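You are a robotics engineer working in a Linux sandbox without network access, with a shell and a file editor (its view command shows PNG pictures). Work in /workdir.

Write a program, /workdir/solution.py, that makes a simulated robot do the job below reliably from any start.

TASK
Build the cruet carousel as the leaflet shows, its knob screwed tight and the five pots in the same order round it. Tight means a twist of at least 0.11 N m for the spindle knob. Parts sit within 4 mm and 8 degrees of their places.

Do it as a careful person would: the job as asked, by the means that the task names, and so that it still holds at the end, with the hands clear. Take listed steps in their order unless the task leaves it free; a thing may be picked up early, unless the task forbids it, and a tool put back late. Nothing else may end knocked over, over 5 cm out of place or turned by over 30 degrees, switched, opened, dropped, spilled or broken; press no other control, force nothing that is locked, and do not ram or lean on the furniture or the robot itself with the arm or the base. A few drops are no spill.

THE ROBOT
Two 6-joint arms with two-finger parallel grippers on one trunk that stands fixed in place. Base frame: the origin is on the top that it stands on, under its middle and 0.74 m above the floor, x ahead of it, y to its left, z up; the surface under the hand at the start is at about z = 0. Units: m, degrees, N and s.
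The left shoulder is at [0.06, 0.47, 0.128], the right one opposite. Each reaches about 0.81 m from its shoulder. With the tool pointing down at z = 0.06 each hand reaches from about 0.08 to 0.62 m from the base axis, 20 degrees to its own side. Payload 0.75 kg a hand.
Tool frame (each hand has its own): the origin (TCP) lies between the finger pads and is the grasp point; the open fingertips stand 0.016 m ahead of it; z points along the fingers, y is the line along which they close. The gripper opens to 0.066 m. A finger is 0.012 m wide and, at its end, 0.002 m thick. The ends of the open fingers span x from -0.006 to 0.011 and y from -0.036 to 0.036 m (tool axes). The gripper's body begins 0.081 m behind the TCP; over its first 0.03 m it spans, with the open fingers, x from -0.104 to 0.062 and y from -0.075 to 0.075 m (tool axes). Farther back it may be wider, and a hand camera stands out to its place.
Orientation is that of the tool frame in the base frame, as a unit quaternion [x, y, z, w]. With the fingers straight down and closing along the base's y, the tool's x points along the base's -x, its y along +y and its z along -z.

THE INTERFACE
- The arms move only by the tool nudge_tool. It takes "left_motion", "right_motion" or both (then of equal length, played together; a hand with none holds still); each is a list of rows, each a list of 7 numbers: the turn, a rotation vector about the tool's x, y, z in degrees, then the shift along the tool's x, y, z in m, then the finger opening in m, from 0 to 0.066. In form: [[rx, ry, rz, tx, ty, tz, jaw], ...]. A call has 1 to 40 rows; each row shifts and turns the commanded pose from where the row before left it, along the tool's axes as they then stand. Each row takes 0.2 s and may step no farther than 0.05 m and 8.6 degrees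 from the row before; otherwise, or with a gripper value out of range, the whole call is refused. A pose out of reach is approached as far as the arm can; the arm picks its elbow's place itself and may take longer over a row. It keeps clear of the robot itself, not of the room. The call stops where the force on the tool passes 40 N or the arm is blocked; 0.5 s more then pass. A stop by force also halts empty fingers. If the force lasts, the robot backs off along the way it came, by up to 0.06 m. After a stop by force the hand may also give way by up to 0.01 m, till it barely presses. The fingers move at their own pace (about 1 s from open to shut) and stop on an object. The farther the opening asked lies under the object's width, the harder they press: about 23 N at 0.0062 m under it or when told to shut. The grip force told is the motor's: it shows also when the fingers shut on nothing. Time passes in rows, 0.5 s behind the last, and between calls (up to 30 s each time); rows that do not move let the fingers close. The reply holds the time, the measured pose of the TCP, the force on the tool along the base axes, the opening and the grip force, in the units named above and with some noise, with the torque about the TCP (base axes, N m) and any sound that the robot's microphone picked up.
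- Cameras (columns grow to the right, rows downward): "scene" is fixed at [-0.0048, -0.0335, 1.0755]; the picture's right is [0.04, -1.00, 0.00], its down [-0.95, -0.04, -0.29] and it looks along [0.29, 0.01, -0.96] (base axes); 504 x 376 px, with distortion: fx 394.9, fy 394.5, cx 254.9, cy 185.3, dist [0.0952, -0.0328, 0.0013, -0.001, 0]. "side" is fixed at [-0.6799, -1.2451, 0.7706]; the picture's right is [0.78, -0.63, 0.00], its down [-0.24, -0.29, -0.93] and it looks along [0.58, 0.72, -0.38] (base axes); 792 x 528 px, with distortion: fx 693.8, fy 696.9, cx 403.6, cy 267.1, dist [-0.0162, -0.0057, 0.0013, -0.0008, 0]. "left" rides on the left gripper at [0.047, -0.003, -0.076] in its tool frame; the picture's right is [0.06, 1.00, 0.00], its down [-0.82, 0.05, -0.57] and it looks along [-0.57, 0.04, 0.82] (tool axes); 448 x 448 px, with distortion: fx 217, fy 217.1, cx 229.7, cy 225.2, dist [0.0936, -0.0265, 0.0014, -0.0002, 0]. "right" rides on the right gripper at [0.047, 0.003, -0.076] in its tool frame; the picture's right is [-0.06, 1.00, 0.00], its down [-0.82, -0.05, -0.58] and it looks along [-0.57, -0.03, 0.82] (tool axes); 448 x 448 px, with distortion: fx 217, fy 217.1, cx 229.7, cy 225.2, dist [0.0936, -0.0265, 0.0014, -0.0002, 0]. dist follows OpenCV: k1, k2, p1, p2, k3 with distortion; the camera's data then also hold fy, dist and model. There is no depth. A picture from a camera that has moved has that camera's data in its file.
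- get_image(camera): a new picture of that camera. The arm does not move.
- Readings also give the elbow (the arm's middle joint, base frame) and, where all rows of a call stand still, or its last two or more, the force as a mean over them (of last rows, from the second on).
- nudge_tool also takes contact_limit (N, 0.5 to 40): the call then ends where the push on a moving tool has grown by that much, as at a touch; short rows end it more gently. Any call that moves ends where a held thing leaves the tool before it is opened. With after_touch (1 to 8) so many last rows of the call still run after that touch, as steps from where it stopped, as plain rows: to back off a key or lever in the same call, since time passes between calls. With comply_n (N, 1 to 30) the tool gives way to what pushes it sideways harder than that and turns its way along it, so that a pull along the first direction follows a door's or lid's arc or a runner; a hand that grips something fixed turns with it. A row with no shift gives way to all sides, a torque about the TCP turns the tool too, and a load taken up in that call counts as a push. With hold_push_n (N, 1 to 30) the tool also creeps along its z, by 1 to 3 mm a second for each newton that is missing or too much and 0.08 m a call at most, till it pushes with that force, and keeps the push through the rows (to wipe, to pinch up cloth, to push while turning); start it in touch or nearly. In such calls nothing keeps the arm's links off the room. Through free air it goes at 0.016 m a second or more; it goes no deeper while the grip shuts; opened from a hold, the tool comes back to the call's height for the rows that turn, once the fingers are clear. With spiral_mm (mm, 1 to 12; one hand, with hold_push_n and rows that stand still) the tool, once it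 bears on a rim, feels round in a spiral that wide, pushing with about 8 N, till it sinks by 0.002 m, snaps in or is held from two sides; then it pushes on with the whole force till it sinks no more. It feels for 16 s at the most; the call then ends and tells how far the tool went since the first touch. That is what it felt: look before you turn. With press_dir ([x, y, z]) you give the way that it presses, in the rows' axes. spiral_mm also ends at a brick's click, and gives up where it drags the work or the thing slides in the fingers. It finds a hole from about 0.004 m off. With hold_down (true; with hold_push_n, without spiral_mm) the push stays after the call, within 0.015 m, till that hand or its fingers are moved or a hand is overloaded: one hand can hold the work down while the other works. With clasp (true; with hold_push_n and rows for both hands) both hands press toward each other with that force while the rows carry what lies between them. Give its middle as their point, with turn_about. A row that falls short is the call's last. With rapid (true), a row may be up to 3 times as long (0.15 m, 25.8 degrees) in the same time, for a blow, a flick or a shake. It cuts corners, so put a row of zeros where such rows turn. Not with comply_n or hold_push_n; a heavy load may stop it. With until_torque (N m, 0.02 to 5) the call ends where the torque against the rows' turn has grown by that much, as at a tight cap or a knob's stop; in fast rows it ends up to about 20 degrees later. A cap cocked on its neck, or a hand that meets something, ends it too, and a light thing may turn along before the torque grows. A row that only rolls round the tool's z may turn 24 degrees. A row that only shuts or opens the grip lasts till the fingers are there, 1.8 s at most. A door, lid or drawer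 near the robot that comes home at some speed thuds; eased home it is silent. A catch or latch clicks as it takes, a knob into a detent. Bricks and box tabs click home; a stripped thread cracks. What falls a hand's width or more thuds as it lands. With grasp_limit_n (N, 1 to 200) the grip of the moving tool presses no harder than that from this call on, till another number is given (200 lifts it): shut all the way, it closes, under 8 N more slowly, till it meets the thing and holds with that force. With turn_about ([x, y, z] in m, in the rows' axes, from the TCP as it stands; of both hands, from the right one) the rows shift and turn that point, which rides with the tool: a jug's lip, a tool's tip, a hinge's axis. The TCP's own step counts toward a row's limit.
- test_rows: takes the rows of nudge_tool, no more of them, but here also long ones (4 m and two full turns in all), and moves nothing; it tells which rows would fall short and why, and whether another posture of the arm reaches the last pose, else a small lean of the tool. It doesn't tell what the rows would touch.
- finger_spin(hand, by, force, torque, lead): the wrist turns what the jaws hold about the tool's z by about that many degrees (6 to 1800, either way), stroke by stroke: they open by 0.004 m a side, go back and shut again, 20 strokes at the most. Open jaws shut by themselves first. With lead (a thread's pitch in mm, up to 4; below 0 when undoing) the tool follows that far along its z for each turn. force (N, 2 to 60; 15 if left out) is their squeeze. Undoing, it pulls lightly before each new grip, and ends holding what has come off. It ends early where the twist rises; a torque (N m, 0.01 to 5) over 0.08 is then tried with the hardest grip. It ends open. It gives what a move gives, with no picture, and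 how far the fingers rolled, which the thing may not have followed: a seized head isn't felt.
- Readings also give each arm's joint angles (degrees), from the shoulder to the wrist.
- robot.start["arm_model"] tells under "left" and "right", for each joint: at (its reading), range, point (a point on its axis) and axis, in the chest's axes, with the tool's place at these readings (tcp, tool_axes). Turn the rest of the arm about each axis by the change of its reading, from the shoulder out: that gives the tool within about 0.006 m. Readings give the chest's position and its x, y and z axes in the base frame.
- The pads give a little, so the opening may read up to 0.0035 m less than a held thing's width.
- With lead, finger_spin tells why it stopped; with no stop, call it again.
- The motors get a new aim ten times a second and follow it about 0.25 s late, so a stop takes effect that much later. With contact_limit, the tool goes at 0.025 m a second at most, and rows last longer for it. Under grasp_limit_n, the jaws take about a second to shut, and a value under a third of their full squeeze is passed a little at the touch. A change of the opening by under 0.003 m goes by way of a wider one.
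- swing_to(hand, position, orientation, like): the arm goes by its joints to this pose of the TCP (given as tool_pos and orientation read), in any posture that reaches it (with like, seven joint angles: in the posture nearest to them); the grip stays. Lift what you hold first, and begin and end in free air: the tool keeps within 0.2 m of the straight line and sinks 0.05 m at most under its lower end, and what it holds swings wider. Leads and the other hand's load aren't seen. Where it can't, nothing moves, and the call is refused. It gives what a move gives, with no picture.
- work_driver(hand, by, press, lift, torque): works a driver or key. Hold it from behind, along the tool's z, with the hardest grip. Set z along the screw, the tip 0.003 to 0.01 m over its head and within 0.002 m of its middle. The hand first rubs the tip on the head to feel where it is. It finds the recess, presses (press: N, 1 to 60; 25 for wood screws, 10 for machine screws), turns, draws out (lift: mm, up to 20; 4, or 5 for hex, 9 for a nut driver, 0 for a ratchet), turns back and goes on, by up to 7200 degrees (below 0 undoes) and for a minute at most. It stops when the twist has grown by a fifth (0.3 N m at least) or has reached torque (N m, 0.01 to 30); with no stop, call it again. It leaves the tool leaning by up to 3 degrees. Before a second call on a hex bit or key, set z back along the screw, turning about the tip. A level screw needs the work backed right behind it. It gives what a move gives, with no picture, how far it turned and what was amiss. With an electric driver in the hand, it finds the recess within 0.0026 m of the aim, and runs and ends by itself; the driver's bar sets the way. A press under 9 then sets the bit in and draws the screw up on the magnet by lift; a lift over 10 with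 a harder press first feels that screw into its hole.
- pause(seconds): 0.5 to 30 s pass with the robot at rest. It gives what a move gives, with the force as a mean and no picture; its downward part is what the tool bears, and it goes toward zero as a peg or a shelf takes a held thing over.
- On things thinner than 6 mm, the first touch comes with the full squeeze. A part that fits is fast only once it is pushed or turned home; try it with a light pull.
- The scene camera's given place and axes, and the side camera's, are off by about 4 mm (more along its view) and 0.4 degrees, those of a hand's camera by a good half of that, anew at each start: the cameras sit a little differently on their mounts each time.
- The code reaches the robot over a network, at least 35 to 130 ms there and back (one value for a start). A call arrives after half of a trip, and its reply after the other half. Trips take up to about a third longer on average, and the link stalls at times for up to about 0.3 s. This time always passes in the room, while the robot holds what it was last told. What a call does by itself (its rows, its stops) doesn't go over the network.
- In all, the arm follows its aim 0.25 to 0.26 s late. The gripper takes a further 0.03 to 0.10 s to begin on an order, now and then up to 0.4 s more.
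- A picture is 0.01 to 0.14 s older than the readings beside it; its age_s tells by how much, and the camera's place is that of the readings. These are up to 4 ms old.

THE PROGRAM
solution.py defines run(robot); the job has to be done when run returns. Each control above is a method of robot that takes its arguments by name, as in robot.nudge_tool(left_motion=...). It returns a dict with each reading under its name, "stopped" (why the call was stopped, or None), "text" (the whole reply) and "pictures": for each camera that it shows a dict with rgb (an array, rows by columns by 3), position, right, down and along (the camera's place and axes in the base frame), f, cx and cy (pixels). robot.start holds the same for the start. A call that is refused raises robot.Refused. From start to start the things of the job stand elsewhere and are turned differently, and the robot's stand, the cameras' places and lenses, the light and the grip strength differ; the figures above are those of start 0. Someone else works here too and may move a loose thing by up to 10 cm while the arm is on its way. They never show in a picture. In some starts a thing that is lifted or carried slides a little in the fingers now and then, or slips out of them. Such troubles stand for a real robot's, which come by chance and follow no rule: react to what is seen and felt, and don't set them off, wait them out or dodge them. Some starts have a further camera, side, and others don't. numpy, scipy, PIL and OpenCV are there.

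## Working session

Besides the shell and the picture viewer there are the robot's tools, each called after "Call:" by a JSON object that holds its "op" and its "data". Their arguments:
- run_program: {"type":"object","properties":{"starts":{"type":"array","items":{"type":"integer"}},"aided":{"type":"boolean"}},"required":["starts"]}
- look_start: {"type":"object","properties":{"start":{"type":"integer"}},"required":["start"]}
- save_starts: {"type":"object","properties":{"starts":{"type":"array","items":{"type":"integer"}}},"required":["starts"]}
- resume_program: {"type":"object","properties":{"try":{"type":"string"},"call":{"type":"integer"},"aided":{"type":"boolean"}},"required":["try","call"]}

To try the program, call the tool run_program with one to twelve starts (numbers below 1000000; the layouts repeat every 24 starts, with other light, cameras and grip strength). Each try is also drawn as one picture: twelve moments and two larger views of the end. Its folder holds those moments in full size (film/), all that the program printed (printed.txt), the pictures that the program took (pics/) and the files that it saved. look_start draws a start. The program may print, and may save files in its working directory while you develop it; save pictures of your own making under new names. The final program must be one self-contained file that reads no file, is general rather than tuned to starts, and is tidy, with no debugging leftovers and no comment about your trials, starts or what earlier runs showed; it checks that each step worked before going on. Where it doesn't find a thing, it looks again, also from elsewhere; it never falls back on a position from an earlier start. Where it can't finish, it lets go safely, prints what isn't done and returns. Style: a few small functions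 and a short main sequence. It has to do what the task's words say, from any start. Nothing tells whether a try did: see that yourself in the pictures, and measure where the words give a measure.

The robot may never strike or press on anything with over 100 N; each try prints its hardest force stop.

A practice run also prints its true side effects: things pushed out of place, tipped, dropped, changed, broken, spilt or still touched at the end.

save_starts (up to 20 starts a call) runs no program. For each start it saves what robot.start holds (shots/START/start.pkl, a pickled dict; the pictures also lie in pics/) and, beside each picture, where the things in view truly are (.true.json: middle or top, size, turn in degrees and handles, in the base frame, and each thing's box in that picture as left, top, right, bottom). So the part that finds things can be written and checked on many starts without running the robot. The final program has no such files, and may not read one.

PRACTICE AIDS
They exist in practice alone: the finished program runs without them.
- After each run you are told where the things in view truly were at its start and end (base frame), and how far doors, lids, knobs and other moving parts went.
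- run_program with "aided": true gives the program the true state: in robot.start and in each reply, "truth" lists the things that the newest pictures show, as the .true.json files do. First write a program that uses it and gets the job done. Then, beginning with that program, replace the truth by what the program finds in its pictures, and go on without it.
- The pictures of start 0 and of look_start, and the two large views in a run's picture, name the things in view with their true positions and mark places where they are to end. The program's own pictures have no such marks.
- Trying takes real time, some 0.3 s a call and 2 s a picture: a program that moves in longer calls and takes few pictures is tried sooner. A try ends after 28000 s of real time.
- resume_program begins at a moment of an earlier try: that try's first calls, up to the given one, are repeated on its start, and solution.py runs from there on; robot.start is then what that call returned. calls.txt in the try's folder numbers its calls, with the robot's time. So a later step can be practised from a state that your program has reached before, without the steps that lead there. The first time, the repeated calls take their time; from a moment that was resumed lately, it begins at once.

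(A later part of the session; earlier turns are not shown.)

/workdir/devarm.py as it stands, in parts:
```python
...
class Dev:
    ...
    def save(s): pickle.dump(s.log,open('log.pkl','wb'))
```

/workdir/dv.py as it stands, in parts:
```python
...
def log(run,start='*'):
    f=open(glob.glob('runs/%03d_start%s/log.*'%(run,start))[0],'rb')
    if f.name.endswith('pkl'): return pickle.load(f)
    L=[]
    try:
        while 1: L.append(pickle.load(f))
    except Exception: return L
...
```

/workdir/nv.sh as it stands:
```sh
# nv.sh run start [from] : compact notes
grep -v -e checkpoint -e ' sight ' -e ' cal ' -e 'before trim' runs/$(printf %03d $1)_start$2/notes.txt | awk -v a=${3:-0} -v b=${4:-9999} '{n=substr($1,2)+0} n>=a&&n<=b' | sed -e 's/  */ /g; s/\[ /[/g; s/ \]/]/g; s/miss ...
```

```bash
cd /workdir && cat src/d_plan.py
```

```text
# ---------------------------------------------------------------- planning

TALLEST = 0.105         # no loose thing stands higher
JOINT_PACE = np.array([0.5, 0.5, 0.35, 0.2, 0.25, 0.12])       # rough tool travel for a radian of each joint


@dataclass(eq=False)
class Seat:
    """A place for a part, in the frame of the thing that holds it (None: the table)."""
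    holder: Thing
    local: np.ndarray
    cost: float = 0.0

    @property
    def pose(self):
        return self.holder.pose @ self.local if self.holder else self.local


@dataclass(eq=False)
class Choice:
    """One way to take a part to a seat; pick is the tool's pose at the part."""
    thing: Thing
    arm: Arm
    grip: Grip
    pick: np.ndarray
    seat: Seat
    cost: float


class World:
    """The arms and the things, as last seen."""

    def __init__(self, robot):
        self.robot, self.things, self.missed = robot, [], None
        self.troubled = set()                       # the kinds of which a part may have fallen over
        self.arms = [Arm(robot, side) for side in SHOULDER]
        self.corner = np.array([0.71, 0.555])       # of the table, far left; till it is seen, the nearest it can be
        self.chance = np.random.default_rng(0)
        self.screwed, self.tight = 0.0, False       # how far the knob has been turned, and whether that is enough

    @property
    def clock(self):
        return max(arm.reply['t'] for arm in self.arms)

    @property
    def stand(self):
        """The robot's fixed parts, which lie off their places by as much as the scene camera errs."""
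        return placed(shift(*np.mean([arm.errors[14:16] for arm in self.arms], 0) * (0.7, 0.95)), list(POLE) + MOUNTS)

    def all(self, *kinds):
        return [thing for thing in self.things if thing.kind in kinds]

    def one(self, kind):
        if not self.all(kind):
            raise Failed(f'the {kind} was not found')
        return self.all(kind)[0]

    def loose(self, *kinds):
        return [thing for thing in self.all(*kinds) if not thing.fitted and all(thing is not arm.held for arm in self.arms)]

    def fitted(self, kind):
        return next((thing for thing in self.all(kind) if thing.fitted), None)

    @property
    def holders(self):
        """The base and the loose platter, or the platter alone once it covers the base."""
        return [self.fitted('platter')] if self.fitted('platter') else [self.one('base'), self.one('platter')]

    def wanted(self, kind):
        """How many parts of that kind are still to be fitted."""
        return (6 if kind == 'roller' else 1) - sum(thing.fitted for thing in self.all(kind))

    def missing(self, kinds):
        return [kind for kind in kinds if len(self.loose(kind)) < self.wanted(kind)]

    def record(self, seen):
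        """Notes a sighting, as a new thing or as one known near there."""
        for thing in self.loose(seen.kind):
            if norm(thing.middle - seen.middle) < 0.018:
                thing.pose, thing.sightings = seen.pose, thing.sightings + 1
                return thing
        self.things.insert(0, seen)
        return seen

    def move(self, holder, pose):
        """Gives the thing a new pose; what is fitted to it goes along."""
        change, holder.pose = pose @ inv(holder.pose), pose
        for thing in self.things:
            if thing.fitted and thing.seat.holder is holder:
                self.move(thing, change @ thing.pose)

    def slide(self, holder, pose):
        """As move, but what the thing is fitted to is shifted along."""
        if holder.fitted:
            self.move(holder.seat.holder, shift(*(pose - holder.pose)[:2, 3]) @ holder.seat.holder.pose)
        self.move(holder, pose)

    def nearest_arm(self, place):
        return min(self.arms, key=lambda arm: norm(arm.shoulder - place))

    def other(self, arm):
        return self.arms[arm is self.arms[0]]

    def solids(self, *but):
        """What stands in the way. Walls rise behind the table's far and left edges."""
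        held = [arm.held for arm in self.arms]
        far, left = self.corner / MM + 110
        room = [block(4000, 4000, -100, 0), block(200, 4000, 0, 2000, far), block(4000, 200, 0, 2000, 0, left)]
        return room + self.stand + [solid for thing in self.things
                                    if thing not in but and thing not in held for solid in thing.solids]

    def gaps(self, arm, q, opening, load=np.zeros((0, 3)), but=()):
        """The arm's clearance in each posture; far below 0 for those out of reach."""
        gap, good = np.full(len(q), -1.0), in_range(q)
        if good.any():
            gap[good] = clearance(*robot_balls(arm.shoulder, q[good], opening, load), self.solids(*but))
        return gap


def strain(q):
    """A cost for postures near the end of a joint's range."""
    slack = np.minimum(q - JOINT_MIN, JOINT_MAX - q) / DEG
    return np.nan_to_num(np.sum(np.clip(1 - slack / 20, 0, 1) ** 2, -1) * 2, nan=np.inf)


def travel_between(a, b):
    return norm((a - b) * JOINT_PACE, axis=-1)


def legs_through(arm, waypoints):
    """Dense joint angles through the waypoints. A held part keeps its axis as level as it is at the ends."""
    legs = [np.linspace(a, b, int(travel_between(a, b) / 0.008) + 2) for a, b in zip(waypoints, waypoints[1:])]
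    if arm.held and arm.held.kind != 'roller':
        for i, leg in enumerate(legs):
            tools = tool_at(arm.shoulder, leg)
            axes = (tools @ arm.in_hand)[:, :3, Z]
            if min(axes[0, Z], axes[-1, Z]) > 0.95:
                wanted = np.linspace(axes[0], axes[-1], len(leg))
                wrists = moved(tools @ shift(z=-HAND), np.c_[turn_between(axes, wanted), np.zeros((len(leg), 3))])
                legs[i] = joints_for(arm.shoulder, wrists @ shift(z=HAND))
    return legs


def is_clear(world, arm, legs, margin):
    """Whether the way keeps the margin and passes over all that may stand unseen; both may shrink toward its ends."""
    path = np.vstack(legs)
    steps = travel_between(path[1:], path[:-1])
    if not np.all(steps < 0.04):
        return False
    centres, radii = robot_balls(arm.shoulder, path, max(arm.width, arm.jaw), arm.load)
    tools, lowest = tool_at(arm.shoulder, path), (centres[..., Z] - radii).min(1)
    if np.any(lowest < np.minimum(np.minimum(*(lowest[i] + apart(tools, tools[i]) - 0.025 for i in (0, -1))), TALLEST)):
        return False
    gap = clearance(centres, radii, world.solids())
    run = np.r_[0, np.cumsum(steps)]
    needed = np.minimum(min(gap[0], 0.01) + 0.15 * run, min(gap[-1], 0.01) + 0.15 * (run[-1] - run)) - 1.5 * MM
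    return np.all(gap >= np.minimum(needed, margin))


def ways_between(world, arm, start, goal):
    """Waypoints to try: none, then ever higher ones over both ends, then random detours."""
    def raised(q, height, outward):
        step = height * np.r_[outward * np.cos(q[0]), outward * np.sin(q[0]), 1]
        return joints_for(arm.shoulder, shift(*step) @ tool_at(arm.shoulder, q), stretch=True)

    heights, chance = (0, 0.03, 0.06, 0.1, 0.15, 0.22), world.chance
    for pair, outward in product(sorted(product(heights, heights), key=sum), (0, 0.8)):
        yield [raised(q, height, outward) for q, height in zip((start, goal), pair) if height]
    for _ in range(120):
        a, b = (raised(q, chance.uniform(0.02, 0.18), chance.uniform(-0.6, 1.1)) for q in (start, goal))
        via = a + (b - a) * chance.uniform(0.2, 0.8) + chance.normal(size=6) * (15, 12, 15, 0, 0, 0) * DEG
        via[4] += np.sum((a + b)[[1, 2, 4]]) / 2 - np.sum(via[[1, 2, 4]])
        if arm.held and in_range(via):
            pose = tool_at(arm.shoulder, via)
            axes = (tool_at(arm.shoulder, np.array([via, b])) @ arm.in_hand)[:, :3, Z]
            via = joints_for(arm.shoulder, moved(pose, np.r_[turn_between(*axes) * (axes[1, Z] > 0.95), 0, 0, 0]), True)
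        yield [a, via, b]


def route(world, arm, start, goal):
    """The legs of a free way from one posture to another."""
    for margin in (0.02, 0.01) if in_range(goal) else ():
        for way in ways_between(world, arm, start, goal):
            if all(map(in_range, way)):
                legs = legs_through(arm, [start] + way + [goal])
                if is_clear(world, arm, legs, margin):
                    return legs
    raise Failed(f'no free way for the {arm.side} arm')


def paced(shoulder, leg, stride):
    """Picks from a dense leg one posture for each row, so that the tool starts and stops gently."""
    tools = tool_at(shoulder, leg)
    change = difference(tools[1:], tools[:-1])
    run = np.r_[0, np.cumsum(np.maximum(norm(change[:, 3:], axis=1), norm(change[:, :3], axis=1) * stride / (7.5 * DEG)))]
    count = int(np.ceil(run[-1] / stride)) + 1
    strides = np.minimum(1, 0.5 * np.minimum(np.arange(count) + 1, count - np.arange(count)))
    stops = np.cumsum(strides) / strides.sum() * run[-1]
    return np.stack([np.interp(stops, run, angles) for angles in leg.T], 1)


def travel(world, arm, goal, lead_in=np.zeros((0, 6))):
    """Takes the arm to the goal posture by a free way, after the given first rows."""
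    try:
        legs = route(world, arm, lead_in[-1] if len(lead_in) else arm.q, goal)
    except Failed:      # from a tight place the hand first draws straight back, or lifts its load
        lead_in = arm.line(shift(z=0.06) @ arm.tool if arm.held else arm.tool @ shift(z=-0.05))
        legs = route(world, arm, lead_in[-1], goal)
    if not len(lead_in):
        arm.restore_aim()
    stride = 0.03 if arm.held and arm.held.kind != 'roller' else 0.042
    arm.follow(np.vstack([lead_in] + [paced(arm.shoulder, leg, stride) for leg in legs]))


def park(world, arm):
    if travel_between(arm.q, PARKED) > 0.1:
        travel(world, arm, PARKED)


def viewpoint(world, arm, target, range_, near, slant):
    """The free posture nearest to the given one from which the hand's camera sees the target, if asked at a slant."""
    target = np.asarray(target, float)
    bearing = np.arctan2(*(target - arm.shoulder)[[Y, X]])
    lean, roll, far = map(np.array, zip(*product(np.arange(-30, 61, 10), np.arange(-150, 151, 15), (1, 1.15, 1.4))))
    sight = arm.mount[:3, 3] + range_ * far[:, None] * (-np.sin(8 * DEG), 0, np.cos(8 * DEG))
    tools = shift(*target) @ rot(Z, bearing) @ rot(Y, -lean * DEG) @ DOWN @ rot(Z, roll * DEG) @ shift(*-sight.T)
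    q = joints_for(arm.shoulder, tools)
    steepness = np.arccos(np.clip(-np.sum(tools[:, Z, :3] * (-np.sin(8 * DEG), 0, np.cos(8 * DEG)), 1), -1, 1))
    cost = np.abs(lean) / 60 if slant is None else np.abs(steepness - slant) / (6 * DEG)
    cost += travel_between(q, near) * 10 + strain(q) + 3 * (far - 1)
    cost += 80 * np.clip(TALLEST + 0.015 - tools[:, Z, 3], 0, None)
    best = np.argsort(cost)[:120]
    best = best[world.gaps(arm, q[best], WIDE) > 0.02]
    if not len(best):
        raise Failed(f'the {arm.side} arm has no view of the place')
    return q[best[0]]


# ---------------------------------------------------------------- choosing a grip

HOVER = {'roller': 0.023, 'platter': 0.068, 'knob': 0.011, 'lid': 0.016}
BACK_OFF = 0.055
AWKWARD = 12            # a cost above which other ways are tried


def hover_height(kind):
    return HOVER.get(kind, 0.018)


def turned_poses(kind, pose):
    """All poses in which the round part looks the same."""
    poses = pose @ rot(Z, around(48 if kind == 'roller' else 24))
    return np.vstack([poses, poses @ DOWN]) if kind == 'roller' else poses


def stand_costs(world, arm, thing, grip, tools, opening, but):
    """What it costs to have the tool at these poses, to lift it from there and to back off from there."""
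    cost, good = np.full(len(tools), np.inf), np.flatnonzero(tools[:, Z, Z] < -0.5)
    q = joints_for(arm.shoulder, tools[good])
    above = joints_for(arm.shoulder, shift(z=hover_height(thing.kind)) @ tools[good])
    good, q, above = (a[in_range(q) & in_range(above)] for a in (good, q, above))
    if not len(good):
        return cost
    gap = np.minimum(world.gaps(arm, q, opening, but=but), world.gaps(arm, above, grip.width, but=but))
    for back in (0.3, 0.6, 1):
        behind = joints_for(arm.shoulder, tools[good] @ shift(z=-back * BACK_OFF), stretch=True)
        gap = np.minimum(gap, world.gaps(arm, behind, opening, but=but))
    lean = np.arccos(np.clip(-tools[good, Z, Z], -1, 1))
    tight = np.where(gap > 0.5 * MM, 12 * np.exp(-gap / (2 * MM)) + np.exp(-gap / (8 * MM)), np.inf)
    intrusion = -clearance(*robot_balls(SHOULDER[arm.side], q - arm.errors[:6], opening), GUARDED, enough=0.0)
    cost[good] = tight + 600 * intrusion + strain(q) + strain(above) + (lean / (25 * DEG)) ** 2 + 0.2 * np.abs(q[:, 5])
    return cost


def best_put(world, arm, thing, grip, seats, near=None):
    """The cheapest way to hold the gripped thing in one of the seats, or just above: cost, seat and the tool's pose."""
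    ends = np.array([turned_poses(thing.kind, seat.pose) for seat in seats])
    tools = ends.reshape(-1, 4, 4) @ grip.pose
    outward = (ends - world.one('base').pose)[..., :2, 3].reshape(-1, 2)
    camera_outside = np.sum(tools[:, :2, X] * outward, 1).clip(-0.07, 0.07) / 0.07
    cost = np.repeat([seat.cost for seat in seats], ends.shape[1]) + camera_outside
    if near is not None:
        cost += np.minimum(norm(difference(tools, near)[:, :3], axis=1) / (5 * DEG), 4)
    but, best = [thing] + [world.one('base')] * (thing.kind == 'platter'), (np.inf, seats[0], tools[0])
    for drop in grip.drops:
        if best[0] > cost.min() + 3 + drop:
            raised = shift(z=drop * MM) @ tools
            total = cost + drop + stand_costs(world, arm, thing, grip, raised, grip.width + 0.008, but)
            i = np.argmin(total)
            best = min(best, (total[i], seats[i // ends.shape[1]], raised[i]), key=lambda entry: entry[0])
    return best


def choices(world, thing, seats, arms=None):
    """Ways to take the thing to one of the seats, the best first."""
    found, poses = [], turned_poses(thing.kind, thing.pose)
    for arm, grip in product(arms or world.arms, grips_of(thing.kind)):
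        picks = poses @ grip.pose
        costs = stand_costs(world, arm, thing, grip, picks, grip.opening, [thing])
        if np.isfinite(costs).any():
            costs += thing.troubles * world.chance.uniform(0, 1.5, len(costs))
            cost, seat, _ = best_put(world, arm, thing, grip, seats)
            if np.isfinite(cost):
                found.append(Choice(thing, arm, grip, picks[np.argmin(costs)], seat, grip.cost + costs.min() + cost))
    return sorted(found, key=lambda choice: choice.cost)


def tilted(kind, degrees, turns):
    """Poses in which the tilted part just touches the floor, with its middle over the origin."""
    (r, z), sine, cosine = SHAPES[kind].profile.T, np.sin(degrees * DEG), np.cos(degrees * DEG)
    return rot(Z, turns) @ shift(-(z.min() + z.max()) / 2 * sine, 0, np.max(r * sine - z * cosine)) @ rot(Y, degrees * DEG)


def free_spots(world, thing, count=4):
    """Seats on the bare table, near its middle and well away from everything else."""
    hub = world.one('base').pose[:3, 3]
    spots = np.array([(x, y, 0.012) for x in np.arange(0.07, 0.52, 0.02) for y in np.arange(-0.2, 0.46, 0.02)])
    room = np.min([distance(solid, spots) for solid in world.solids(thing)[1:]], 0)
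    cost = 20 * np.abs(spots[:, Y]) + 8 * spots[:, X] + 100 * np.clip(0.075 - room, 0, None)
    cost[(room < 0.035) | (norm(spots - hub, axis=1) < 0.145)] = np.inf
    seats = []
    while len(seats) < count and np.isfinite(cost).any():
        spot = spots[np.argmin(cost)]
        seats.append(Seat(None, shift(*spot[:2]), cost.min() / 2))
        cost[norm(spots - spot, axis=1) < 0.06] = np.inf
    if thing.kind == 'roller':
        poses = tilted('roller', 90, around(6) / 2)
    elif thing.pose[Z, Z] < -0.4 and thing.kind in RIGHTING_TILT:
        poses = tilted(thing.kind, RIGHTING_TILT[thing.kind], around(8))
    else:
        poses = [np.eye(4)] + list(tilted(thing.kind, 90, around(6))) * int(thing.pose[Z, Z] < 0.4)
    return [Seat(None, seat.local @ pose, seat.cost) for seat in seats for pose in poses]


def by_relay(world, thing, seats):
    """First legs of ways that set the thing down on the table and grip it anew, to fit it or else to stand it up.

    Each costs as much as both legs.
    """
    start, found = thing.pose, []
    for spot in free_spots(world, thing, 4 if start[Z, Z] > 0.9 else 2):
        for first in choices(world, thing, [spot])[:1]:
            thing.pose, upright = spot.pose, Seat(None, shift(*spot.pose[:2, 3]), 20)
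            for second in choices(world, thing, seats if thing.kind == 'roller' or spot.pose[Z, Z] > 0.9 else [upright])[:1]:
                first.cost += second.cost
                found.append(first)
            thing.pose = start
    return sorted(found, key=lambda choice: choice.cost)


def ways_for(world, thing, seats):
    """Ways to the seats, the best first: straight there or, if that is awkward, by way of the table."""
    found = choices(world, thing, seats)
    if not found or found[0].cost - found[0].seat.cost > AWKWARD:
        found = sorted(found + by_relay(world, thing, seats), key=lambda choice: choice.cost)
    return found


def next_move(world, thing, seats):
    """The move that brings the thing nearer to its seat; it may be that of a loose neighbour which is in the way."""
    found = ways_for(world, thing, seats)
    if not found or found[0].cost - found[0].seat.cost > AWKWARD:
        everything = world.things
        loose = [other for other in world.all(*GRIPS) if not other.fitted and other is not thing]
        world.things = [other for other in everything if other not in loose]
        freed = ways_for(world, thing, seats)
        world.things = everything
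        if loose and freed and (not found or freed[0].cost < found[0].cost - 6):
            arm, stands = freed[0].arm, freed[0].pick @ shift(z=-BACK_OFF * np.linspace(0, 1, 4))
            balls = robot_balls(arm.shoulder, joints_for(arm.shoulder, stands, stretch=True), freed[0].grip.opening)
            gap, other = min(((clearance(*balls, other.solids).min(), other) for other in loose), key=lambda pair: pair[0])
            if gap < 4 * MM:
                found = choices(world, other, free_spots(world, other))[:1] + found
    if not found:
        raise (Failed if thing.troubles < 4 else Stuck)(f'no grip on the {thing.kind} is free')
    return found[0]


def fork_seats(base):
    seat = shift(FORK_RADIUS * MM, 0, AXLE_HEIGHT * MM) @ rot(Y, np.pi / 2)
    return [Seat(base, rot(Z, angle) @ seat) for angle in around(6)]


def ring_seats(platter):
    """The five rings, clockwise from above."""
    return [Seat(platter, rot(Z, -angle) @ shift(RING_RADIUS * MM, 0, 6 * MM)) for angle in around(5)]
```

```bash
cd /workdir && python - <<'E'
from wa import *
L=log(33,'178')
for e in L:
    if e['n'] in (49,51,53,54,55):
        print(e['n'],e['r']['text'][:900].replace('\n',' | '));print()
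E
sh nv.sh 33 178 40 64; cat src/a_geom.py | sed -n 1,139p
```

```text
49 t: 81.5 | left_tool_pos: [0.2675, 0.3933, 0.2415] | left_orientation: [0.037, 0.996, 0.016, -0.082] | left_ft_force: [9.1, -3.4, 4.5] | left_torque: [-0.1, -0.2, 0.03] | left_grip_width: 0.0661 | left_grasp_force: 0.1 | left_joint angles: [19.3, -19.8, 0.0, 108.3, 1.1, 101.1, 15.1] | left_elbow: [0.0196, 0.4861, 0.4304] | right_tool_pos: [0.3205, -0.4757, 0.4285] | right_orientation: [-0.003, 0.978, -0.019, 0.206] | right_ft_force: [1.5, 0.0, 0.4] | right_torque: [0.03, -0.1, 0.11] | right_grip_width: 0.0663 | right_grasp_force: 0.1 | right_joint angles: [0.4, -22.1, 0.0, 74.6, -2.3, 103.8, -0.9] | right_elbow: [0.0027, -0.4711, 0.43] | left joints allow a turn about the tool's z of: [190.0, -160.0] | chest position: [-0.0001, -0.0, 0.128] | chest axes: [[1.0, 0.0, 0.0], [0.0, 1.0, 0.0], [0.0, 0.0, 1.0]]

51 t: 84.8 | left_tool_pos: [0.0797, 0.3996, 0.2261] | left_orientation: [0.13, 0.975, -0.169, 0.066] | left_ft_force: [3.7, -1.4, 6.5] | left_torque: [-0.03, -0.16, 0.07] | left_grip_width: 0.0661 | left_grasp_force: 0.0 | left_joint angles: [16.8, -71.6, 0.0, 135.2, 18.6, 104.6, 8.2] | left_elbow: [-0.1936, 0.55, 0.2802] | right_tool_pos: [0.3203, -0.4757, 0.4287] | right_orientation: [-0.003, 0.978, -0.019, 0.206] | right_ft_force: [2.2, 1.0, 0.3] | right_torque: [0.0, -0.1, 0.01] | right_grip_width: 0.0663 | right_grasp_force: 0.0 | right_joint angles: [0.4, -22.1, 0.0, 74.5, -2.3, 103.8, -0.9] | right_elbow: [0.0027, -0.4711, 0.43] | left joints allow a turn about the tool's z of: [240.0, -220.0] | chest position: [-0.0001, -0.0, 0.128] | chest axes: [[1.0, 0.0, 0.0], [0.0, 1.0, 0.0], [0.0, 0.0, 1.0]]

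53 t: 86.8 | left_tool_pos: [0.1183, 0.3929, 0.2381] | left_orientation: [0.099, 0.98, -0.154, 0.076] | left_ft_force: [6.8, -2.8, 6.6] | left_torque: [-0.02, -0.15, 0.06] | left_grip_width: 0.0661 | left_grasp_force: 0.0 | left_joint angles: [21.2, -63.4, 0.0, 131.8, 14.9, 98.0, 13.5] | left_elbow: [-0.1642, 0.554, 0.3162] | right_tool_pos: [0.3202, -0.476, 0.4288] | right_orientation: [-0.001, 0.978, -0.018, 0.207] | right_ft_force: [-0.4, 0.8, 0.1] | right_torque: [-0.02, 0.02, -0.08] | right_grip_width: 0.0663 | right_grasp_force: 0.0 | right_joint angles: [0.2, -22.2, 0.0, 74.5, -2.1, 103.8, -0.9] | right_elbow: [0.0027, -0.4711, 0.43] | left joints allow a turn about the tool's z of: [190.0, -160.0] | the left upper arm leant on something, up to 17 N | chest position: [-0.0001, -0.0, 0.128] | chest axes: [[1.0, 0.0, 0.0], [0.0, 1.0, 0.0001], [0.0, -0.0001, 1.0]] | stops so far: 1 | stopped in row 4 (left hand): the arm was bloc

54 t: 87.6 | left_tool_pos: [0.1182, 0.3935, 0.238] | left_orientation: [0.1, 0.98, -0.154, 0.077] | left_ft_force: [-3.4, -1.8, -4.5] | left_torque: [-0.03, -0.22, 0.08] | left_grip_width: 0.0661 | left_grasp_force: 0.1 | left_joint angles: [20.6, -63.5, 0.0, 131.8, 15.0, 98.1, 12.8] | left_elbow: [-0.1647, 0.5537, 0.3123] | right_tool_pos: [0.3202, -0.476, 0.4288] | right_orientation: [-0.001, 0.978, -0.018, 0.206] | right_ft_force: [-0.5, 2.2, 0.7] | right_torque: [-0.07, -0.02, -0.08] | right_grip_width: 0.0663 | right_grasp_force: 0.1 | right_joint angles: [0.2, -22.2, 0.0, 74.5, -2.1, 103.8, -0.9] | right_elbow: [0.0027, -0.4711, 0.43] | the left upper arm leant on something, up to 5 N | chest position: [-0.0001, -0.0, 0.128] | chest axes: [[1.0, 0.0, 0.0], [0.0, 1.0, 0.0], [0.0, 0.0, 1.0]] | stops so far: 1

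55 t: 89.8 | left_tool_pos: [0.2096, 0.3856, 0.2821] | left_orientation: [0.355, 0.864, -0.058, 0.352] | left_ft_force: [-4.3, 28.8, -10.7] | left_torque: [0.07, 0.26, -0.05] | left_grip_width: 0.0661 | left_grasp_force: 0.0 | left_joint angles: [21.8, -62.6, 0.0, 130.6, 7.0, 70.8, -22.7] | left_elbow: [-0.1628, 0.559, 0.3197] | right_tool_pos: [0.3202, -0.476, 0.4288] | right_orientation: [-0.001, 0.978, -0.018, 0.206] | right_ft_force: [0.2, 0.7, -0.7] | right_torque: [-0.03, -0.04, -0.1] | right_grip_width: 0.0663 | right_grasp_force: 0.0 | right_joint angles: [0.2, -22.2, 0.0, 74.5, -2.0, 103.8, -0.9] | right_elbow: [0.0027, -0.4711, 0.43] | left joints allow a turn about the tool's z of: [150.0, -200.0] | the left upper arm leant on something, up to 36 N | chest position: [-0.0001, -0.0, 0.128] | chest axes: [[1.0, 0.0, 0.0001], [0.0, 1.0, -0.0001], [-0.0001, 0.0001, 1.0]] | hardest press of base, trunk or arm so far: 36 N | sto

#40 sweep left [0.53 0.41 0.] 367 
#42 sweep left [0.32 0.44 0.] 326 
#44 sweep left [0.07 0.22 0.] 291 
#46 sweep left [0.5 0.17 0.] 262 
#48 sweep left [0.55 0.26 0.] 247 
#50 sweep left [0.23 0.41 0.] 225 
#52 sweep left [0.1 0.32 0.] 214 
#53 STOPPED nudge_tool stopped in row 4 (left hand): the arm was blocked; the commanded pose is now the measured one
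#56 sweep left [0.41 0.25 0.] 201 
#58 sweep left [0.59 0.5 0.] 189 
#60 sweep left [0.66 0.47 0.] 184 
#62 sweep left [0.67 0.26 0.] 181 
"""Builds the cruet carousel: six rollers, the platter, the knob, five pots and the lid.

Poses are 4 x 4 matrices in the base frame, lengths are in m unless a table says mm.
Every part is round; its own z is its axis.
"""
from copy import copy
from dataclasses import dataclass, replace
from functools import cached_property
from itertools import product

import cv2
import numpy as np
from scipy.ndimage import gaussian_filter1d, map_coordinates
from scipy.optimize import least_squares
from scipy.spatial.transform import Rotation

MM, DEG = 1e-3, np.pi / 180
X, Y, Z = range(3)
UP = np.array([0.0, 0.0, 1.0])
inv, norm = np.linalg.inv, np.linalg.norm


class Failed(Exception):
    """A step did not work; the text tells why."""


class Stuck(Failed):
    """Trying again would not help."""


# ---------------------------------------------------------------- geometry

def shift(x=0.0, y=0.0, z=0.0):
    x, y, z = np.broadcast_arrays(x, y, z)
    pose = np.tile(np.eye(4), x.shape + (1, 1))
    pose[..., :3, 3] = np.stack([x, y, z], -1)
    return pose


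def rot(axis, angle):
    pose = np.tile(np.eye(4), np.shape(angle) + (1, 1))
    i, j = (axis + 1) % 3, (axis + 2) % 3
    pose[..., i, i] = pose[..., j, j] = np.cos(angle)
    pose[..., j, i], pose[..., i, j] = np.sin(angle), -np.sin(angle)
    return pose


def moved(pose, change):
    """The pose turned about its own origin by change[:3] and shifted by change[3:]."""
    change = np.asarray(change, float)
    out = np.array(np.broadcast_to(pose, np.broadcast_shapes(pose.shape, change.shape[:-1] + (4, 4))))
    out[..., :3, :3] = Rotation.from_rotvec(change[..., :3]).as_matrix() @ pose[..., :3, :3]
    out[..., :3, 3] += change[..., 3:]
    return out


def difference(a, b):
    """The change that moves pose b to pose a."""
    turn = Rotation.from_matrix(a[..., :3, :3] @ b[..., :3, :3].swapaxes(-1, -2)).as_rotvec()
    return np.concatenate([turn, a[..., :3, 3] - b[..., :3, 3]], -1)


def turn_between(a, b):
    """The least rotation vector that takes direction a to direction b."""
    axis = np.cross(a, b)
    sine = norm(axis, axis=-1, keepdims=True)
    return axis / np.maximum(sine, 1e-9) * np.arctan2(sine, np.sum(a * b, -1, keepdims=True))


def apply(pose, points):
    return points @ pose[..., :3, :3].swapaxes(-1, -2) + pose[..., None, :3, 3]


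def around(count):
    return np.arange(count) * 2 * np.pi / count


def heading(pose, axis=X):
    return np.arctan2(pose[1, axis], pose[0, axis])


def level(pose, height):
    return shift(*pose[:2, 3], height) @ rot(Z, heading(pose))


def apart(a, b):
    """Level distance between two poses."""
    return norm(a[..., :2, 3] - b[..., :2, 3], axis=-1)


# ---------------------------------------------------------------- the arms' kinematics

SHOULDER = {'left': (0.06, 0.47, 0.128), 'right': (0.06, -0.47, 0.128)}
READING_SIGN = {'left': np.array([-1, 1, 1, -1, 1, -1]), 'right': np.ones(6)}
RISE, CRANK, FOREARM, HAND = 0.3, 0.06, 0.3, 0.2
UPPER_ARM, STRAIGHT = np.hypot(RISE, CRANK), np.arctan2(CRANK, RISE)
JOINT_MIN = np.array([-165, -95, 30, -150, 15, -165]) * DEG
JOINT_MAX = np.array([165, 65, 168, 150, 120, 165]) * DEG
DOWN = rot(Y, np.pi)


def links(shoulder, q):
    """The frames of the upper arm, the forearm and the tool."""
    q = np.moveaxis(q, -1, 0)
    upper = shift(*shoulder) @ rot(Z, q[0]) @ rot(Y, q[1])
    fore = upper @ shift(CRANK, 0, RISE) @ rot(Y, q[2])
    tool = fore @ shift(z=FOREARM) @ rot(Z, q[3]) @ rot(Y, q[4]) @ rot(Z, q[5]) @ shift(z=HAND)
    return upper, fore, tool


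def tool_at(shoulder, q):
    return links(shoulder, q)[2]


def joints_for(shoulder, tool, stretch=False):
    """Joint angles for tool poses, NaN where out of reach; with stretch, as far as the arm goes."""
    wrist = tool[..., :3, 3] - HAND * tool[..., :3, Z] - shoulder
    cosine = (np.sum(wrist ** 2, -1) - UPPER_ARM ** 2 - FOREARM ** 2) / (2 * UPPER_ARM * FOREARM)
    bend = np.arccos(np.clip(cosine, -1, np.cos(JOINT_MIN[2] - STRAIGHT + 1e-3) if stretch else 1))
    waist = np.arctan2(wrist[..., Y], wrist[..., X])
    pitch = (np.arctan2(norm(wrist[..., :2], axis=-1), wrist[..., Z])
             - np.arctan2(FOREARM * np.sin(bend), UPPER_ARM + FOREARM * np.cos(bend)))
    m = rot(Y, -pitch - bend) @ rot(Z, -waist) @ tool
    q = np.stack([waist, pitch - STRAIGHT, bend + STRAIGHT, np.arctan2(m[..., 1, 2], m[..., 0, 2]),
                  np.arccos(np.clip(m[..., 2, 2], -1, 1)), np.arctan2(m[..., 2, 1], -m[..., 2, 0])], -1)
    return np.where(in_range(q)[..., None], q, np.nan)


def in_range(q):
    return np.all((q >= JOINT_MIN) & (q <= JOINT_MAX), -1)


def levers(q):
    """How far the arm reaches out beyond each joint: a measure of the weight that the joint bears."""
    q = np.moveaxis(q, -1, 0)
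    hand = HAND * (np.sin(q[1] + q[2]) * np.cos(q[4]) + np.cos(q[1] + q[2]) * np.sin(q[4]) * np.cos(q[3]))
    fore = FOREARM * np.sin(q[1] + q[2]) + 0.4 * hand
    sideways = HAND * np.sin(q[1] + q[2]) * np.sin(q[4]) * np.sin(q[3])
    return np.stack([0 * hand, UPPER_ARM * np.sin(q[1] + STRAIGHT) + 0.6 * fore, fore, -sideways, hand, 0 * hand], -1)
```

```bash
cd /workdir && cat > t75.py <<'E'
from wa import *
import re,sys,os
for d in sorted(glob.glob('runs/0[23]*_start*')):
    run,st=int(d[5:8]),d.split('start')[1]
    if run<int(sys.argv[1]) or not os.path.exists(d+'/log.seq'): continue
    try: L=log(run,st)
    except Exception as ex: print(d,ex); continue
    mn=min((e['r']['left_joint angles'][1],e['n']) for e in L if 'left_joint angles' in e['r'])
    ex=min((e['r']['left_elbow'][0],e['r']['left_elbow'][1]) for e in L if 'left_joint angles' in e['r'])
    exr=min((e['r']['right_elbow'][0],e['r']['right_elbow'][1]) for e in L if 'left_joint angles' in e['r'])
    out=[(e['n'],m) for e in L for m in re.findall(r'[^\n]*leant[^\n]*',e['r'].get('text',''))]
    print(d[5:],mn,ex,exr,out[:4],flush=True)
E
time python t75.py 28; sed -n 1,169p src/b_parts.py
```

```text
028_start98 (-23.4, 115) (-0.0063, 0.4682) (0.0005, -0.4699) []
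031_start145 (-67.3, 61) (-0.1927, 0.4848) (-0.0198, -0.4759) []
031_start147 (-24.9, 157) (-0.0025, 0.4695) (-0.0004, -0.4708) []
031_start152 (-24.3, 376) (-0.0095, 0.4631) (0.0011, -0.4696) []
031_start153 (-23.0, 168) (-0.0045, 0.4714) (-0.001, -0.4715) []
031_start154 (-24.5, 56) (-0.0129, 0.4641) (-0.0016, -0.4695) []
031_start155 (-23.4, 103) (-0.0065, 0.468) (0.0026, -0.4689) []
031_start156 (-23.2, 185) (-0.0063, 0.4688) (-0.0006, -0.4685) []
031_start158 (-33.5, 359) (-0.0427, 0.5211) (-0.0047, -0.4715) []
031_start159 (-22.5, 261) (-0.0009, 0.4691) (-0.0009, -0.4701) []
031_start163 (-23.9, 56) (-0.005, 0.4713) (-0.1979, -0.5489) []
031_start166 (-23.3, 227) (-0.0042, 0.4717) (-0.0224, -0.4834) []
031_start167 (-23.3, 59) (-0.0047, 0.4678) (-0.0002, -0.4694) []
032_start168 (-22.7, 62) (-0.0034, 0.4685) (-0.0175, -0.4963) []
032_start169 (-31.1, 366) (-0.045, 0.4748) (-0.0054, -0.533) []
032_start170 (-22.8, 247) (-0.0031, 0.4712) (-0.0359, -0.6904) []
032_start171 (-27.6, 85) (-0.008, 0.4353) (-0.0024, -0.471) []
032_start172 (-23.0, 165) (-0.0036, 0.4737) (-0.0078, -0.4684) []
032_start173 (-65.3, 93) (-0.1806, 0.5352) (-0.2054, -0.4094) [(93, 'the left upper arm leant on something, up to 85 N'), (94, 'the left upper arm leant on something, up to 38 N'), (95, 'the left upper arm leant on something, up to 4 N')]
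032_start174 (-24.0, 57) (-0.0111, 0.4697) (-0.0053, -0.4672) []
032_start175 (-26.4, 128) (-0.0143, 0.4436) (-0.0039, -0.4684) []
032_start190 (-23.2, 219) (-0.0031, 0.4689) (-0.0256, -0.5272) []
032_start191 (-22.5, 12) (-0.0009, 0.4719) (0.0003, -0.4721) []
033_start176 (-34.9, 315) (-0.0574, 0.5098) (-0.0059, -0.4703) []
033_start177 (-22.7, 191) (-0.001, 0.472) (-0.0032, -0.4712) []
033_start178 (-71.6, 51) (-0.1936, 0.55) (-0.0039, -0.4712) [(53, 'the left upper arm leant on something, up to 17 N'), (54, 'the left upper arm leant on something, up to 5 N'), (55, 'the left upper arm leant on something, up to 36 N'), (57, 'the left upper arm leant on something, up to 41 N')]
033_start179 (-32.1, 179) (-0.0386, 0.508) (-0.0056, -0.4711) []
033_start180 (-23.4, 98) (-0.0049, 0.4718) (-0.0022, -0.4717) []
033_start181 (-24.1, 86) (-0.0037, 0.4728) (-0.0273, -0.5028) []
033_start182 (-33.3, 312) (-0.0436, 0.519) (-0.0035, -0.471) []
033_start183 (-23.2, 72) (-0.0025, 0.4849) (-0.0004, -0.4692) []
033_start184 (-23.8, 157) (-0.0027, 0.4565) (-0.0043, -0.4707) []
033_start185 (-24.8, 293) (-0.0111, 0.4692) (-0.0018, -0.4697) []
033_start186 (-23.0, 197) (-0.0045, 0.4704) (-0.0037, -0.4727) []
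033_start198 (-23.4, 199) (-0.0075, 0.4696) (-0.0017, -0.5129) []


# ---------------------------------------------------------------- the things (sizes in mm)

def drum(radius, low, high, x=0, y=0):
    """A solid: its pose and its half length, half width, corner radius and half height."""
    return shift(x * MM, y * MM, (low + high) / 2 * MM), np.array([0, 0, radius, (high - low) / 2]) * MM


def block(length, width, low, high, x=0, y=0):
    return (shift(x * MM, y * MM, (low + high) / 2 * MM),
            np.array([length / 2, width / 2, 0, (high - low) / 2]) * MM)


def corners(solid):
    """Points that span the solid."""
    pose, (length, width, radius, half) = solid
    x, y = np.cos(around(16) + 0.1), np.sin(around(16) + 0.1)
    rim = np.c_[radius * x + length * np.sign(x), radius * y + width * np.sign(y), 0 * x]
    return apply(pose, np.vstack([rim - half * UP, rim + half * UP]))


def placed(pose, solids):
    return [(pose @ own, size) for own, size in solids]


FORK_RADIUS, AXLE_HEIGHT, RING_RADIUS, PLATTER_HEIGHT, STUD_HEIGHT, LID_HEIGHT = 74.35, 31.7, 75.0, 43.7, 97.4, 39.0
CRADLES = [(x, y + side) for x in (-45, -115) for y in (-80, 0, 80) for side in (-10, 10)]
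TRAY = [block(330, 280, -20, 5), block(330, 6, 0, 12, 0, 137), block(330, 6, 0, 12, 0, -137),
        block(6, 280, 0, 12, 162, 0), block(6, 280, 0, 12, -162, 0)]
CRUET = [drum(23, 0, 60), drum(18, 60, 68), drum(14, 68, 86), drum(25, 77, 86)]
SHAKER = [drum(23, 0, 53), drum(20, 53, 64)]
SOLIDS = {
    'base': [drum(100, -20, 17.6), drum(6, 0, 102)] + [
        solid for angle in around(6) for solid in placed(rot(Z, angle), [block(25.5, 14.6, 0, 39.2, FORK_RADIUS)])],
    'roller': [drum(12, -5.5, 5.5), drum(2.5, -15, 15)],
    'platter': [drum(110, 0, 12), drum(16, 0, 46)],
    'knob': [drum(11, 0, 14), drum(15, 14, 28)],
    'vinegar': CRUET, 'soy': CRUET, 'pepper': SHAKER, 'salt': SHAKER,
    'chilli': [drum(23, 0, 46)],
    'lid': [drum(23.5, 0, 12), drum(7.5, 12, 28)],
    'roller tray': TRAY + [block(14.6, 5.4, 0, 26, x, y) for x, y in CRADLES],
    'platter tray': TRAY,
    'leaflet': placed(rot(Y, 28 * DEG), [block(200, 420, -30, 310, 100)]),
}
POLE = drum(50, 0, 40, -5), drum(36, 0, 130, -5), *placed(shift(-0.01, 0, 0.12) @ rot(Y, -19 * DEG), [drum(24, 0, 700)])
MOUNTS = [solid for x, y, _ in SHOULDER.values()
          for solid in placed(shift(x, y), [drum(104, -20, 22), drum(68, 0, 165), block(140, 130, 0, 80, -130)])]
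GUARDED = [drum(41, 0, 135, -5)] + [drum(104, 0, 190, x / MM, y / MM) for x, y, _ in SHOULDER.values()]     # the arms stop short of it
POTS = ('vinegar', 'soy', 'salt', 'pepper', 'chilli')      # clockwise from above, as in the leaflet
WEIGHT = {'platter': 1.5, **dict.fromkeys(POTS, 0.6)}       # roughly, against one another
WHEEL_TURNS = (90, 80, 100, 70, 110, 60, 120, 50, 130)
LEANS = (0, 10, -10, 20, -20, 30, -30, 40, -40, 50, -50, 90, -90)

# Where a part is gripped: height on its axis, width there, how far ahead of the TCP that point lies,
# the opening before the grip, and the angles between the fingers and the part's axis.
GRIPS = {
    'roller': (0, 24, 8, 38, WHEEL_TURNS),
    'platter': (32, 32, 2, 60, (0, 10, 20, 30)),
    'knob': (21, 30, 5, 50, LEANS),
    'vinegar': (43, 46, 2, 66, LEANS), 'soy': (43, 46, 2, 66, LEANS),
    'salt': (40, 46, 2, 66, LEANS), 'pepper': (40, 46, 2, 66, LEANS),
    'chilli': (34, 46, 5, 66, LEANS),
    'lid': (23, 15, 9, 40, LEANS[:7]),
}
# A part that has fallen on its head is gripped like this, and set down at the tilt from which it falls on by itself.
RIGHTING_GRIPS = {
    'knob': (7, 21.5, 5, 42, (140, -140, 150, -150, 130, -130, 160, -160)),
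    'lid': (6.5, 47, 4, 66, (90, -90, 100, -100, 80, -80, 110, -110)),
}
RIGHTING_TILT = {'knob': 108, 'lid': 55}


@dataclass(eq=False)
class Thing:
    kind: str
    pose: np.ndarray
    seat: 'Seat' = None
    sightings: int = 1
    troubles: int = 0

    @property
    def fitted(self):
        return self.seat is not None

    @property
    def middle(self):
        return self.solids[0][0][:3, 3]

    @property
    def solids(self):
        return placed(self.pose, SOLIDS[self.kind])


@dataclass(eq=False)
class Grip:
    """The tool's pose in the part's frame, the part's width there and the opening to come with."""
    pose: np.ndarray
    width: float
    opening: float
    cost: float
    drops: tuple = (0,)     # how many mm above its seat the part may be let go


def grips_of(kind):
    grips = []
    for height, width, depth, opening, angles in [table[kind] for table in (GRIPS, RIGHTING_GRIPS) if kind in table]:
        pads = shift(-3 * MM, 0, -depth * MM)
        grips += [Grip(shift(z=height * MM) @ rot(Y, -angle * DEG) @ DOWN @ pads, width * MM, opening * MM,
                       abs(abs(angle) - angles[0]) / 20) for angle in angles]
    if kind == 'roller':    # in a tight place: by the wheel's faces, the fingertips just above the axle
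        grips.append(Grip(rot(X, np.pi / 2) @ shift(-5.5 * MM, 0, -19 * MM), 11 * MM, 22 * MM, 2.0, (0, 6)))
    return grips


def surface_points(solids):
    """Points on the rims and the underside of round solids."""
    points = []
    for pose, (_, _, radius, half) in solids:
        for r, z in product(np.arange(radius, 0, -0.015), np.linspace(-half, half, 2 + int(half / 0.015))):
            angles = around(max(8, int(r * 2 * np.pi / 0.012)))
            points.append(apply(pose, np.stack([r * np.cos(angles), r * np.sin(angles), z + 0 * angles], 1)))
    return np.vstack(points)


# The robot as balls (x, y, z, radius): a finger from its inner face, the hand in the tool's frame, the links.
FINGER = np.array([(x, r, z, r) for z, r, xs in [
    (14.5, 1.5, (3, 6, 9)), (11, 2, (2, 5.5, 9)), (6.5, 3, (0, 4, 8.5)), (0, 4.5, (-2, 3, 8)), (-9, 6, (-5, 1, 7.5)),
    (-20, 8, (-9, -1, 7)), (-32, 10, (-13, -1, 11)), (-44, 11, (-17, -1, 15)), (-57, 11, (-21, -1, 18))]
    for x in xs]) * MM
BODY = np.array([(x, y, -84, 17) for x in (-14, 14) for y in range(-60, 61, 15)]
                + [(38, 0, -82, 13), (52, 0, -82, 13)]
                + [(x, y, -112, 25) for x in (-45, -68, -92) for y in (-13, 13)]
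                + [(-10, 0, z, 42) for z in (-130, -165, -200)]) * MM
UPPER_BALLS = np.array([(0, 0, z, 40) for z in (170, 210, 250, 295)] + [(60, 0, 300, 45)]) * MM
FORE_BALLS = np.array([(0, 0, z, 42) for z in range(50, 300, 45)]) * MM


def robot_balls(shoulder, q, opening, load=np.zeros((0, 3))):
    """Centres and radii of the balls that cover the arm; load holds points in the tool's frame."""
    finger = FINGER + (0, opening / 2, 0, 0)
    hand = np.vstack([finger, finger * (1, -1, 1, 1), BODY, np.c_[load, np.zeros(len(load))]])
    groups = UPPER_BALLS, FORE_BALLS, hand
    centres = [apply(frame, balls[:, :3]) for frame, balls in zip(links(shoulder, q), groups)]
    return np.concatenate(centres, -2), np.vstack(groups)[:, 3]


def distance(solid, points):
    """How far the points lie outside the solid (below 0: inside)."""
    pose, (length, width, radius, height) = solid
    x, y, z = np.moveaxis(np.abs((points - pose[:3, 3]) @ pose[:3, :3]) - (length, width, height), -1, 0)
    flat = np.hypot(np.maximum(x, 0), np.maximum(y, 0)) + np.minimum(np.maximum(x, y), 0) - radius
    return np.hypot(np.maximum(flat, 0), np.maximum(z, 0)) + np.minimum(np.maximum(flat, z), 0)


def clearance(centres, radii, solids, enough=0.025):
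    """The least gap between the solids and each set of balls, up to the given gap."""
    order = np.resize(np.arange(len(radii)), (-(-len(radii) // 9), 9))       # boxes of nine balls are tested first
    centres, radii = centres[:, order], radii[order]
    low, high = (centres - radii[..., None]).min(2) - enough, (centres + radii[..., None]).max(2) + enough
    lowest, highest, gap = low.min((0, 1)), high.max((0, 1)), np.full(low.shape[:2], enough)
    for pose, size in solids:
        extent = np.abs(pose[:3, :3]) @ (size[0] + size[2], size[1] + size[2], size[3])
        least, most = pose[:3, 3] - extent, pose[:3, 3] + extent
        if np.all(lowest < most) and np.all(highest > least):
            i, j = np.nonzero(np.all((low < most) & (high > least), 2))
            if len(i):
                gap[i, j] = np.minimum(gap[i, j], (distance((pose, size), centres[i, j]) - radii[j]).min(1))
    return gap.min(1)
real	0m3.488s
user	0m1.992s
sys	0m1.614s
```

```bash
cd /workdir && ls runs/033_start178/ | grep -v ckpt; ls runs/033_start178/film; ls runs | tail -15; df -h . | tail -1
```

```text
calls.txt
film
film.png
log.seq
notes.txt
pics
printed.txt
solution.py
00_0s.png
01_26s.png
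02_51s.png
03_90s.png
04_117s.png
05_175s.png
06_222s.png
07_374s.png
08_475s.png
09_651s.png
10_766s.png
11_886s.png
032_start175
032_start190
032_start191
033_start176
033_start177
033_start178
033_start179
033_start180
033_start181
033_start182
033_start183
033_start184
033_start185
033_start186
033_start198
/dev/vda        252G  5.4G   76G   7% /
```

```bash
cd /workdir && python - <<'E'
from wa import *
L=log(32,'173')
for e in L:
    if 90<=e['n']<=96 and 'left_elbow' in e['r']:
        print(e['n'],e['name'],e['r']['left_tool_pos'],e['r']['left_joint angles'],e['r']['left_elbow'],e['r']['stopped'])
from PIL import Image
a=Image.open('runs/033_start178/film/03_90s.png'); print(a.size)
b=Image.open('start0/pics/000_side.png')
W=Image.new('RGB',(a.size[0]+b.size[0],max(a.size[1],b.size[1]))); W.paste(a,(0,0)); W.paste(b,(a.size[0],0)); W.save('v/c.png')
E
cat runs/032_start173/printed.txt | tail -5; ls runs | head -50 | tr '\n' ' '; grep -l "arm was blocked" runs/*/notes.txt
```

```text
91 nudge_tool [0.3252, 0.4888, 0.204] [-5.2, 2.2, 0.0, 97.3, 1.6, 111.0, 0.5] [0.1307, 0.4764, 0.4267] None
93 nudge_tool [0.0527, 0.3702, 0.2528] [14.4, -65.3, 0.0, 132.0, 32.3, 112.9, -109.8] [-0.1806, 0.5352, 0.3071] stopped in row 24 (left hand): the arm was blocked (upper arm on something outside); the commanded pose is now the measured one
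94 swing_to [0.0541, 0.3703, 0.2521] [14.5, -65.3, 0.0, 132.0, 32.1, 112.5, -109.2] [-0.1806, 0.5352, 0.3071] None
95 nudge_tool [0.2904, 0.2058, 0.2172] [47.7, -24.7, 0.0, 124.9, 3.2, 40.6, -90.9] [0.0108, 0.524, 0.4223] None
(640, 400)
The carousel is built.
003_start7 004_start0 005_start0 006_start0 007_start0 008_start0 009_start0 010_start0 011_start0 012_start0 013_start0 014_start0 015_start0 016_start0 017_start15 017_start22 017_start27 017_start38 019_start24 019_start25 020_start119 020_start24 020_start26 021_start26 021_start28 021_start29 021_start30 022_start28 023_start26 024_start26 025_start32 025_start33 025_start34 025_start35 025_start36 025_start39 025_start41 025_start43 025_start46 025_start49 025_start51 025_start62 026_start35 027_start72 027_start74 027_start88 027_start89 028_start98 029_start108 030_start124 runs/019_start24/notes.txt
runs/027_start89/notes.txt
runs/032_start173/notes.txt
runs/033_start178/notes.txt
```

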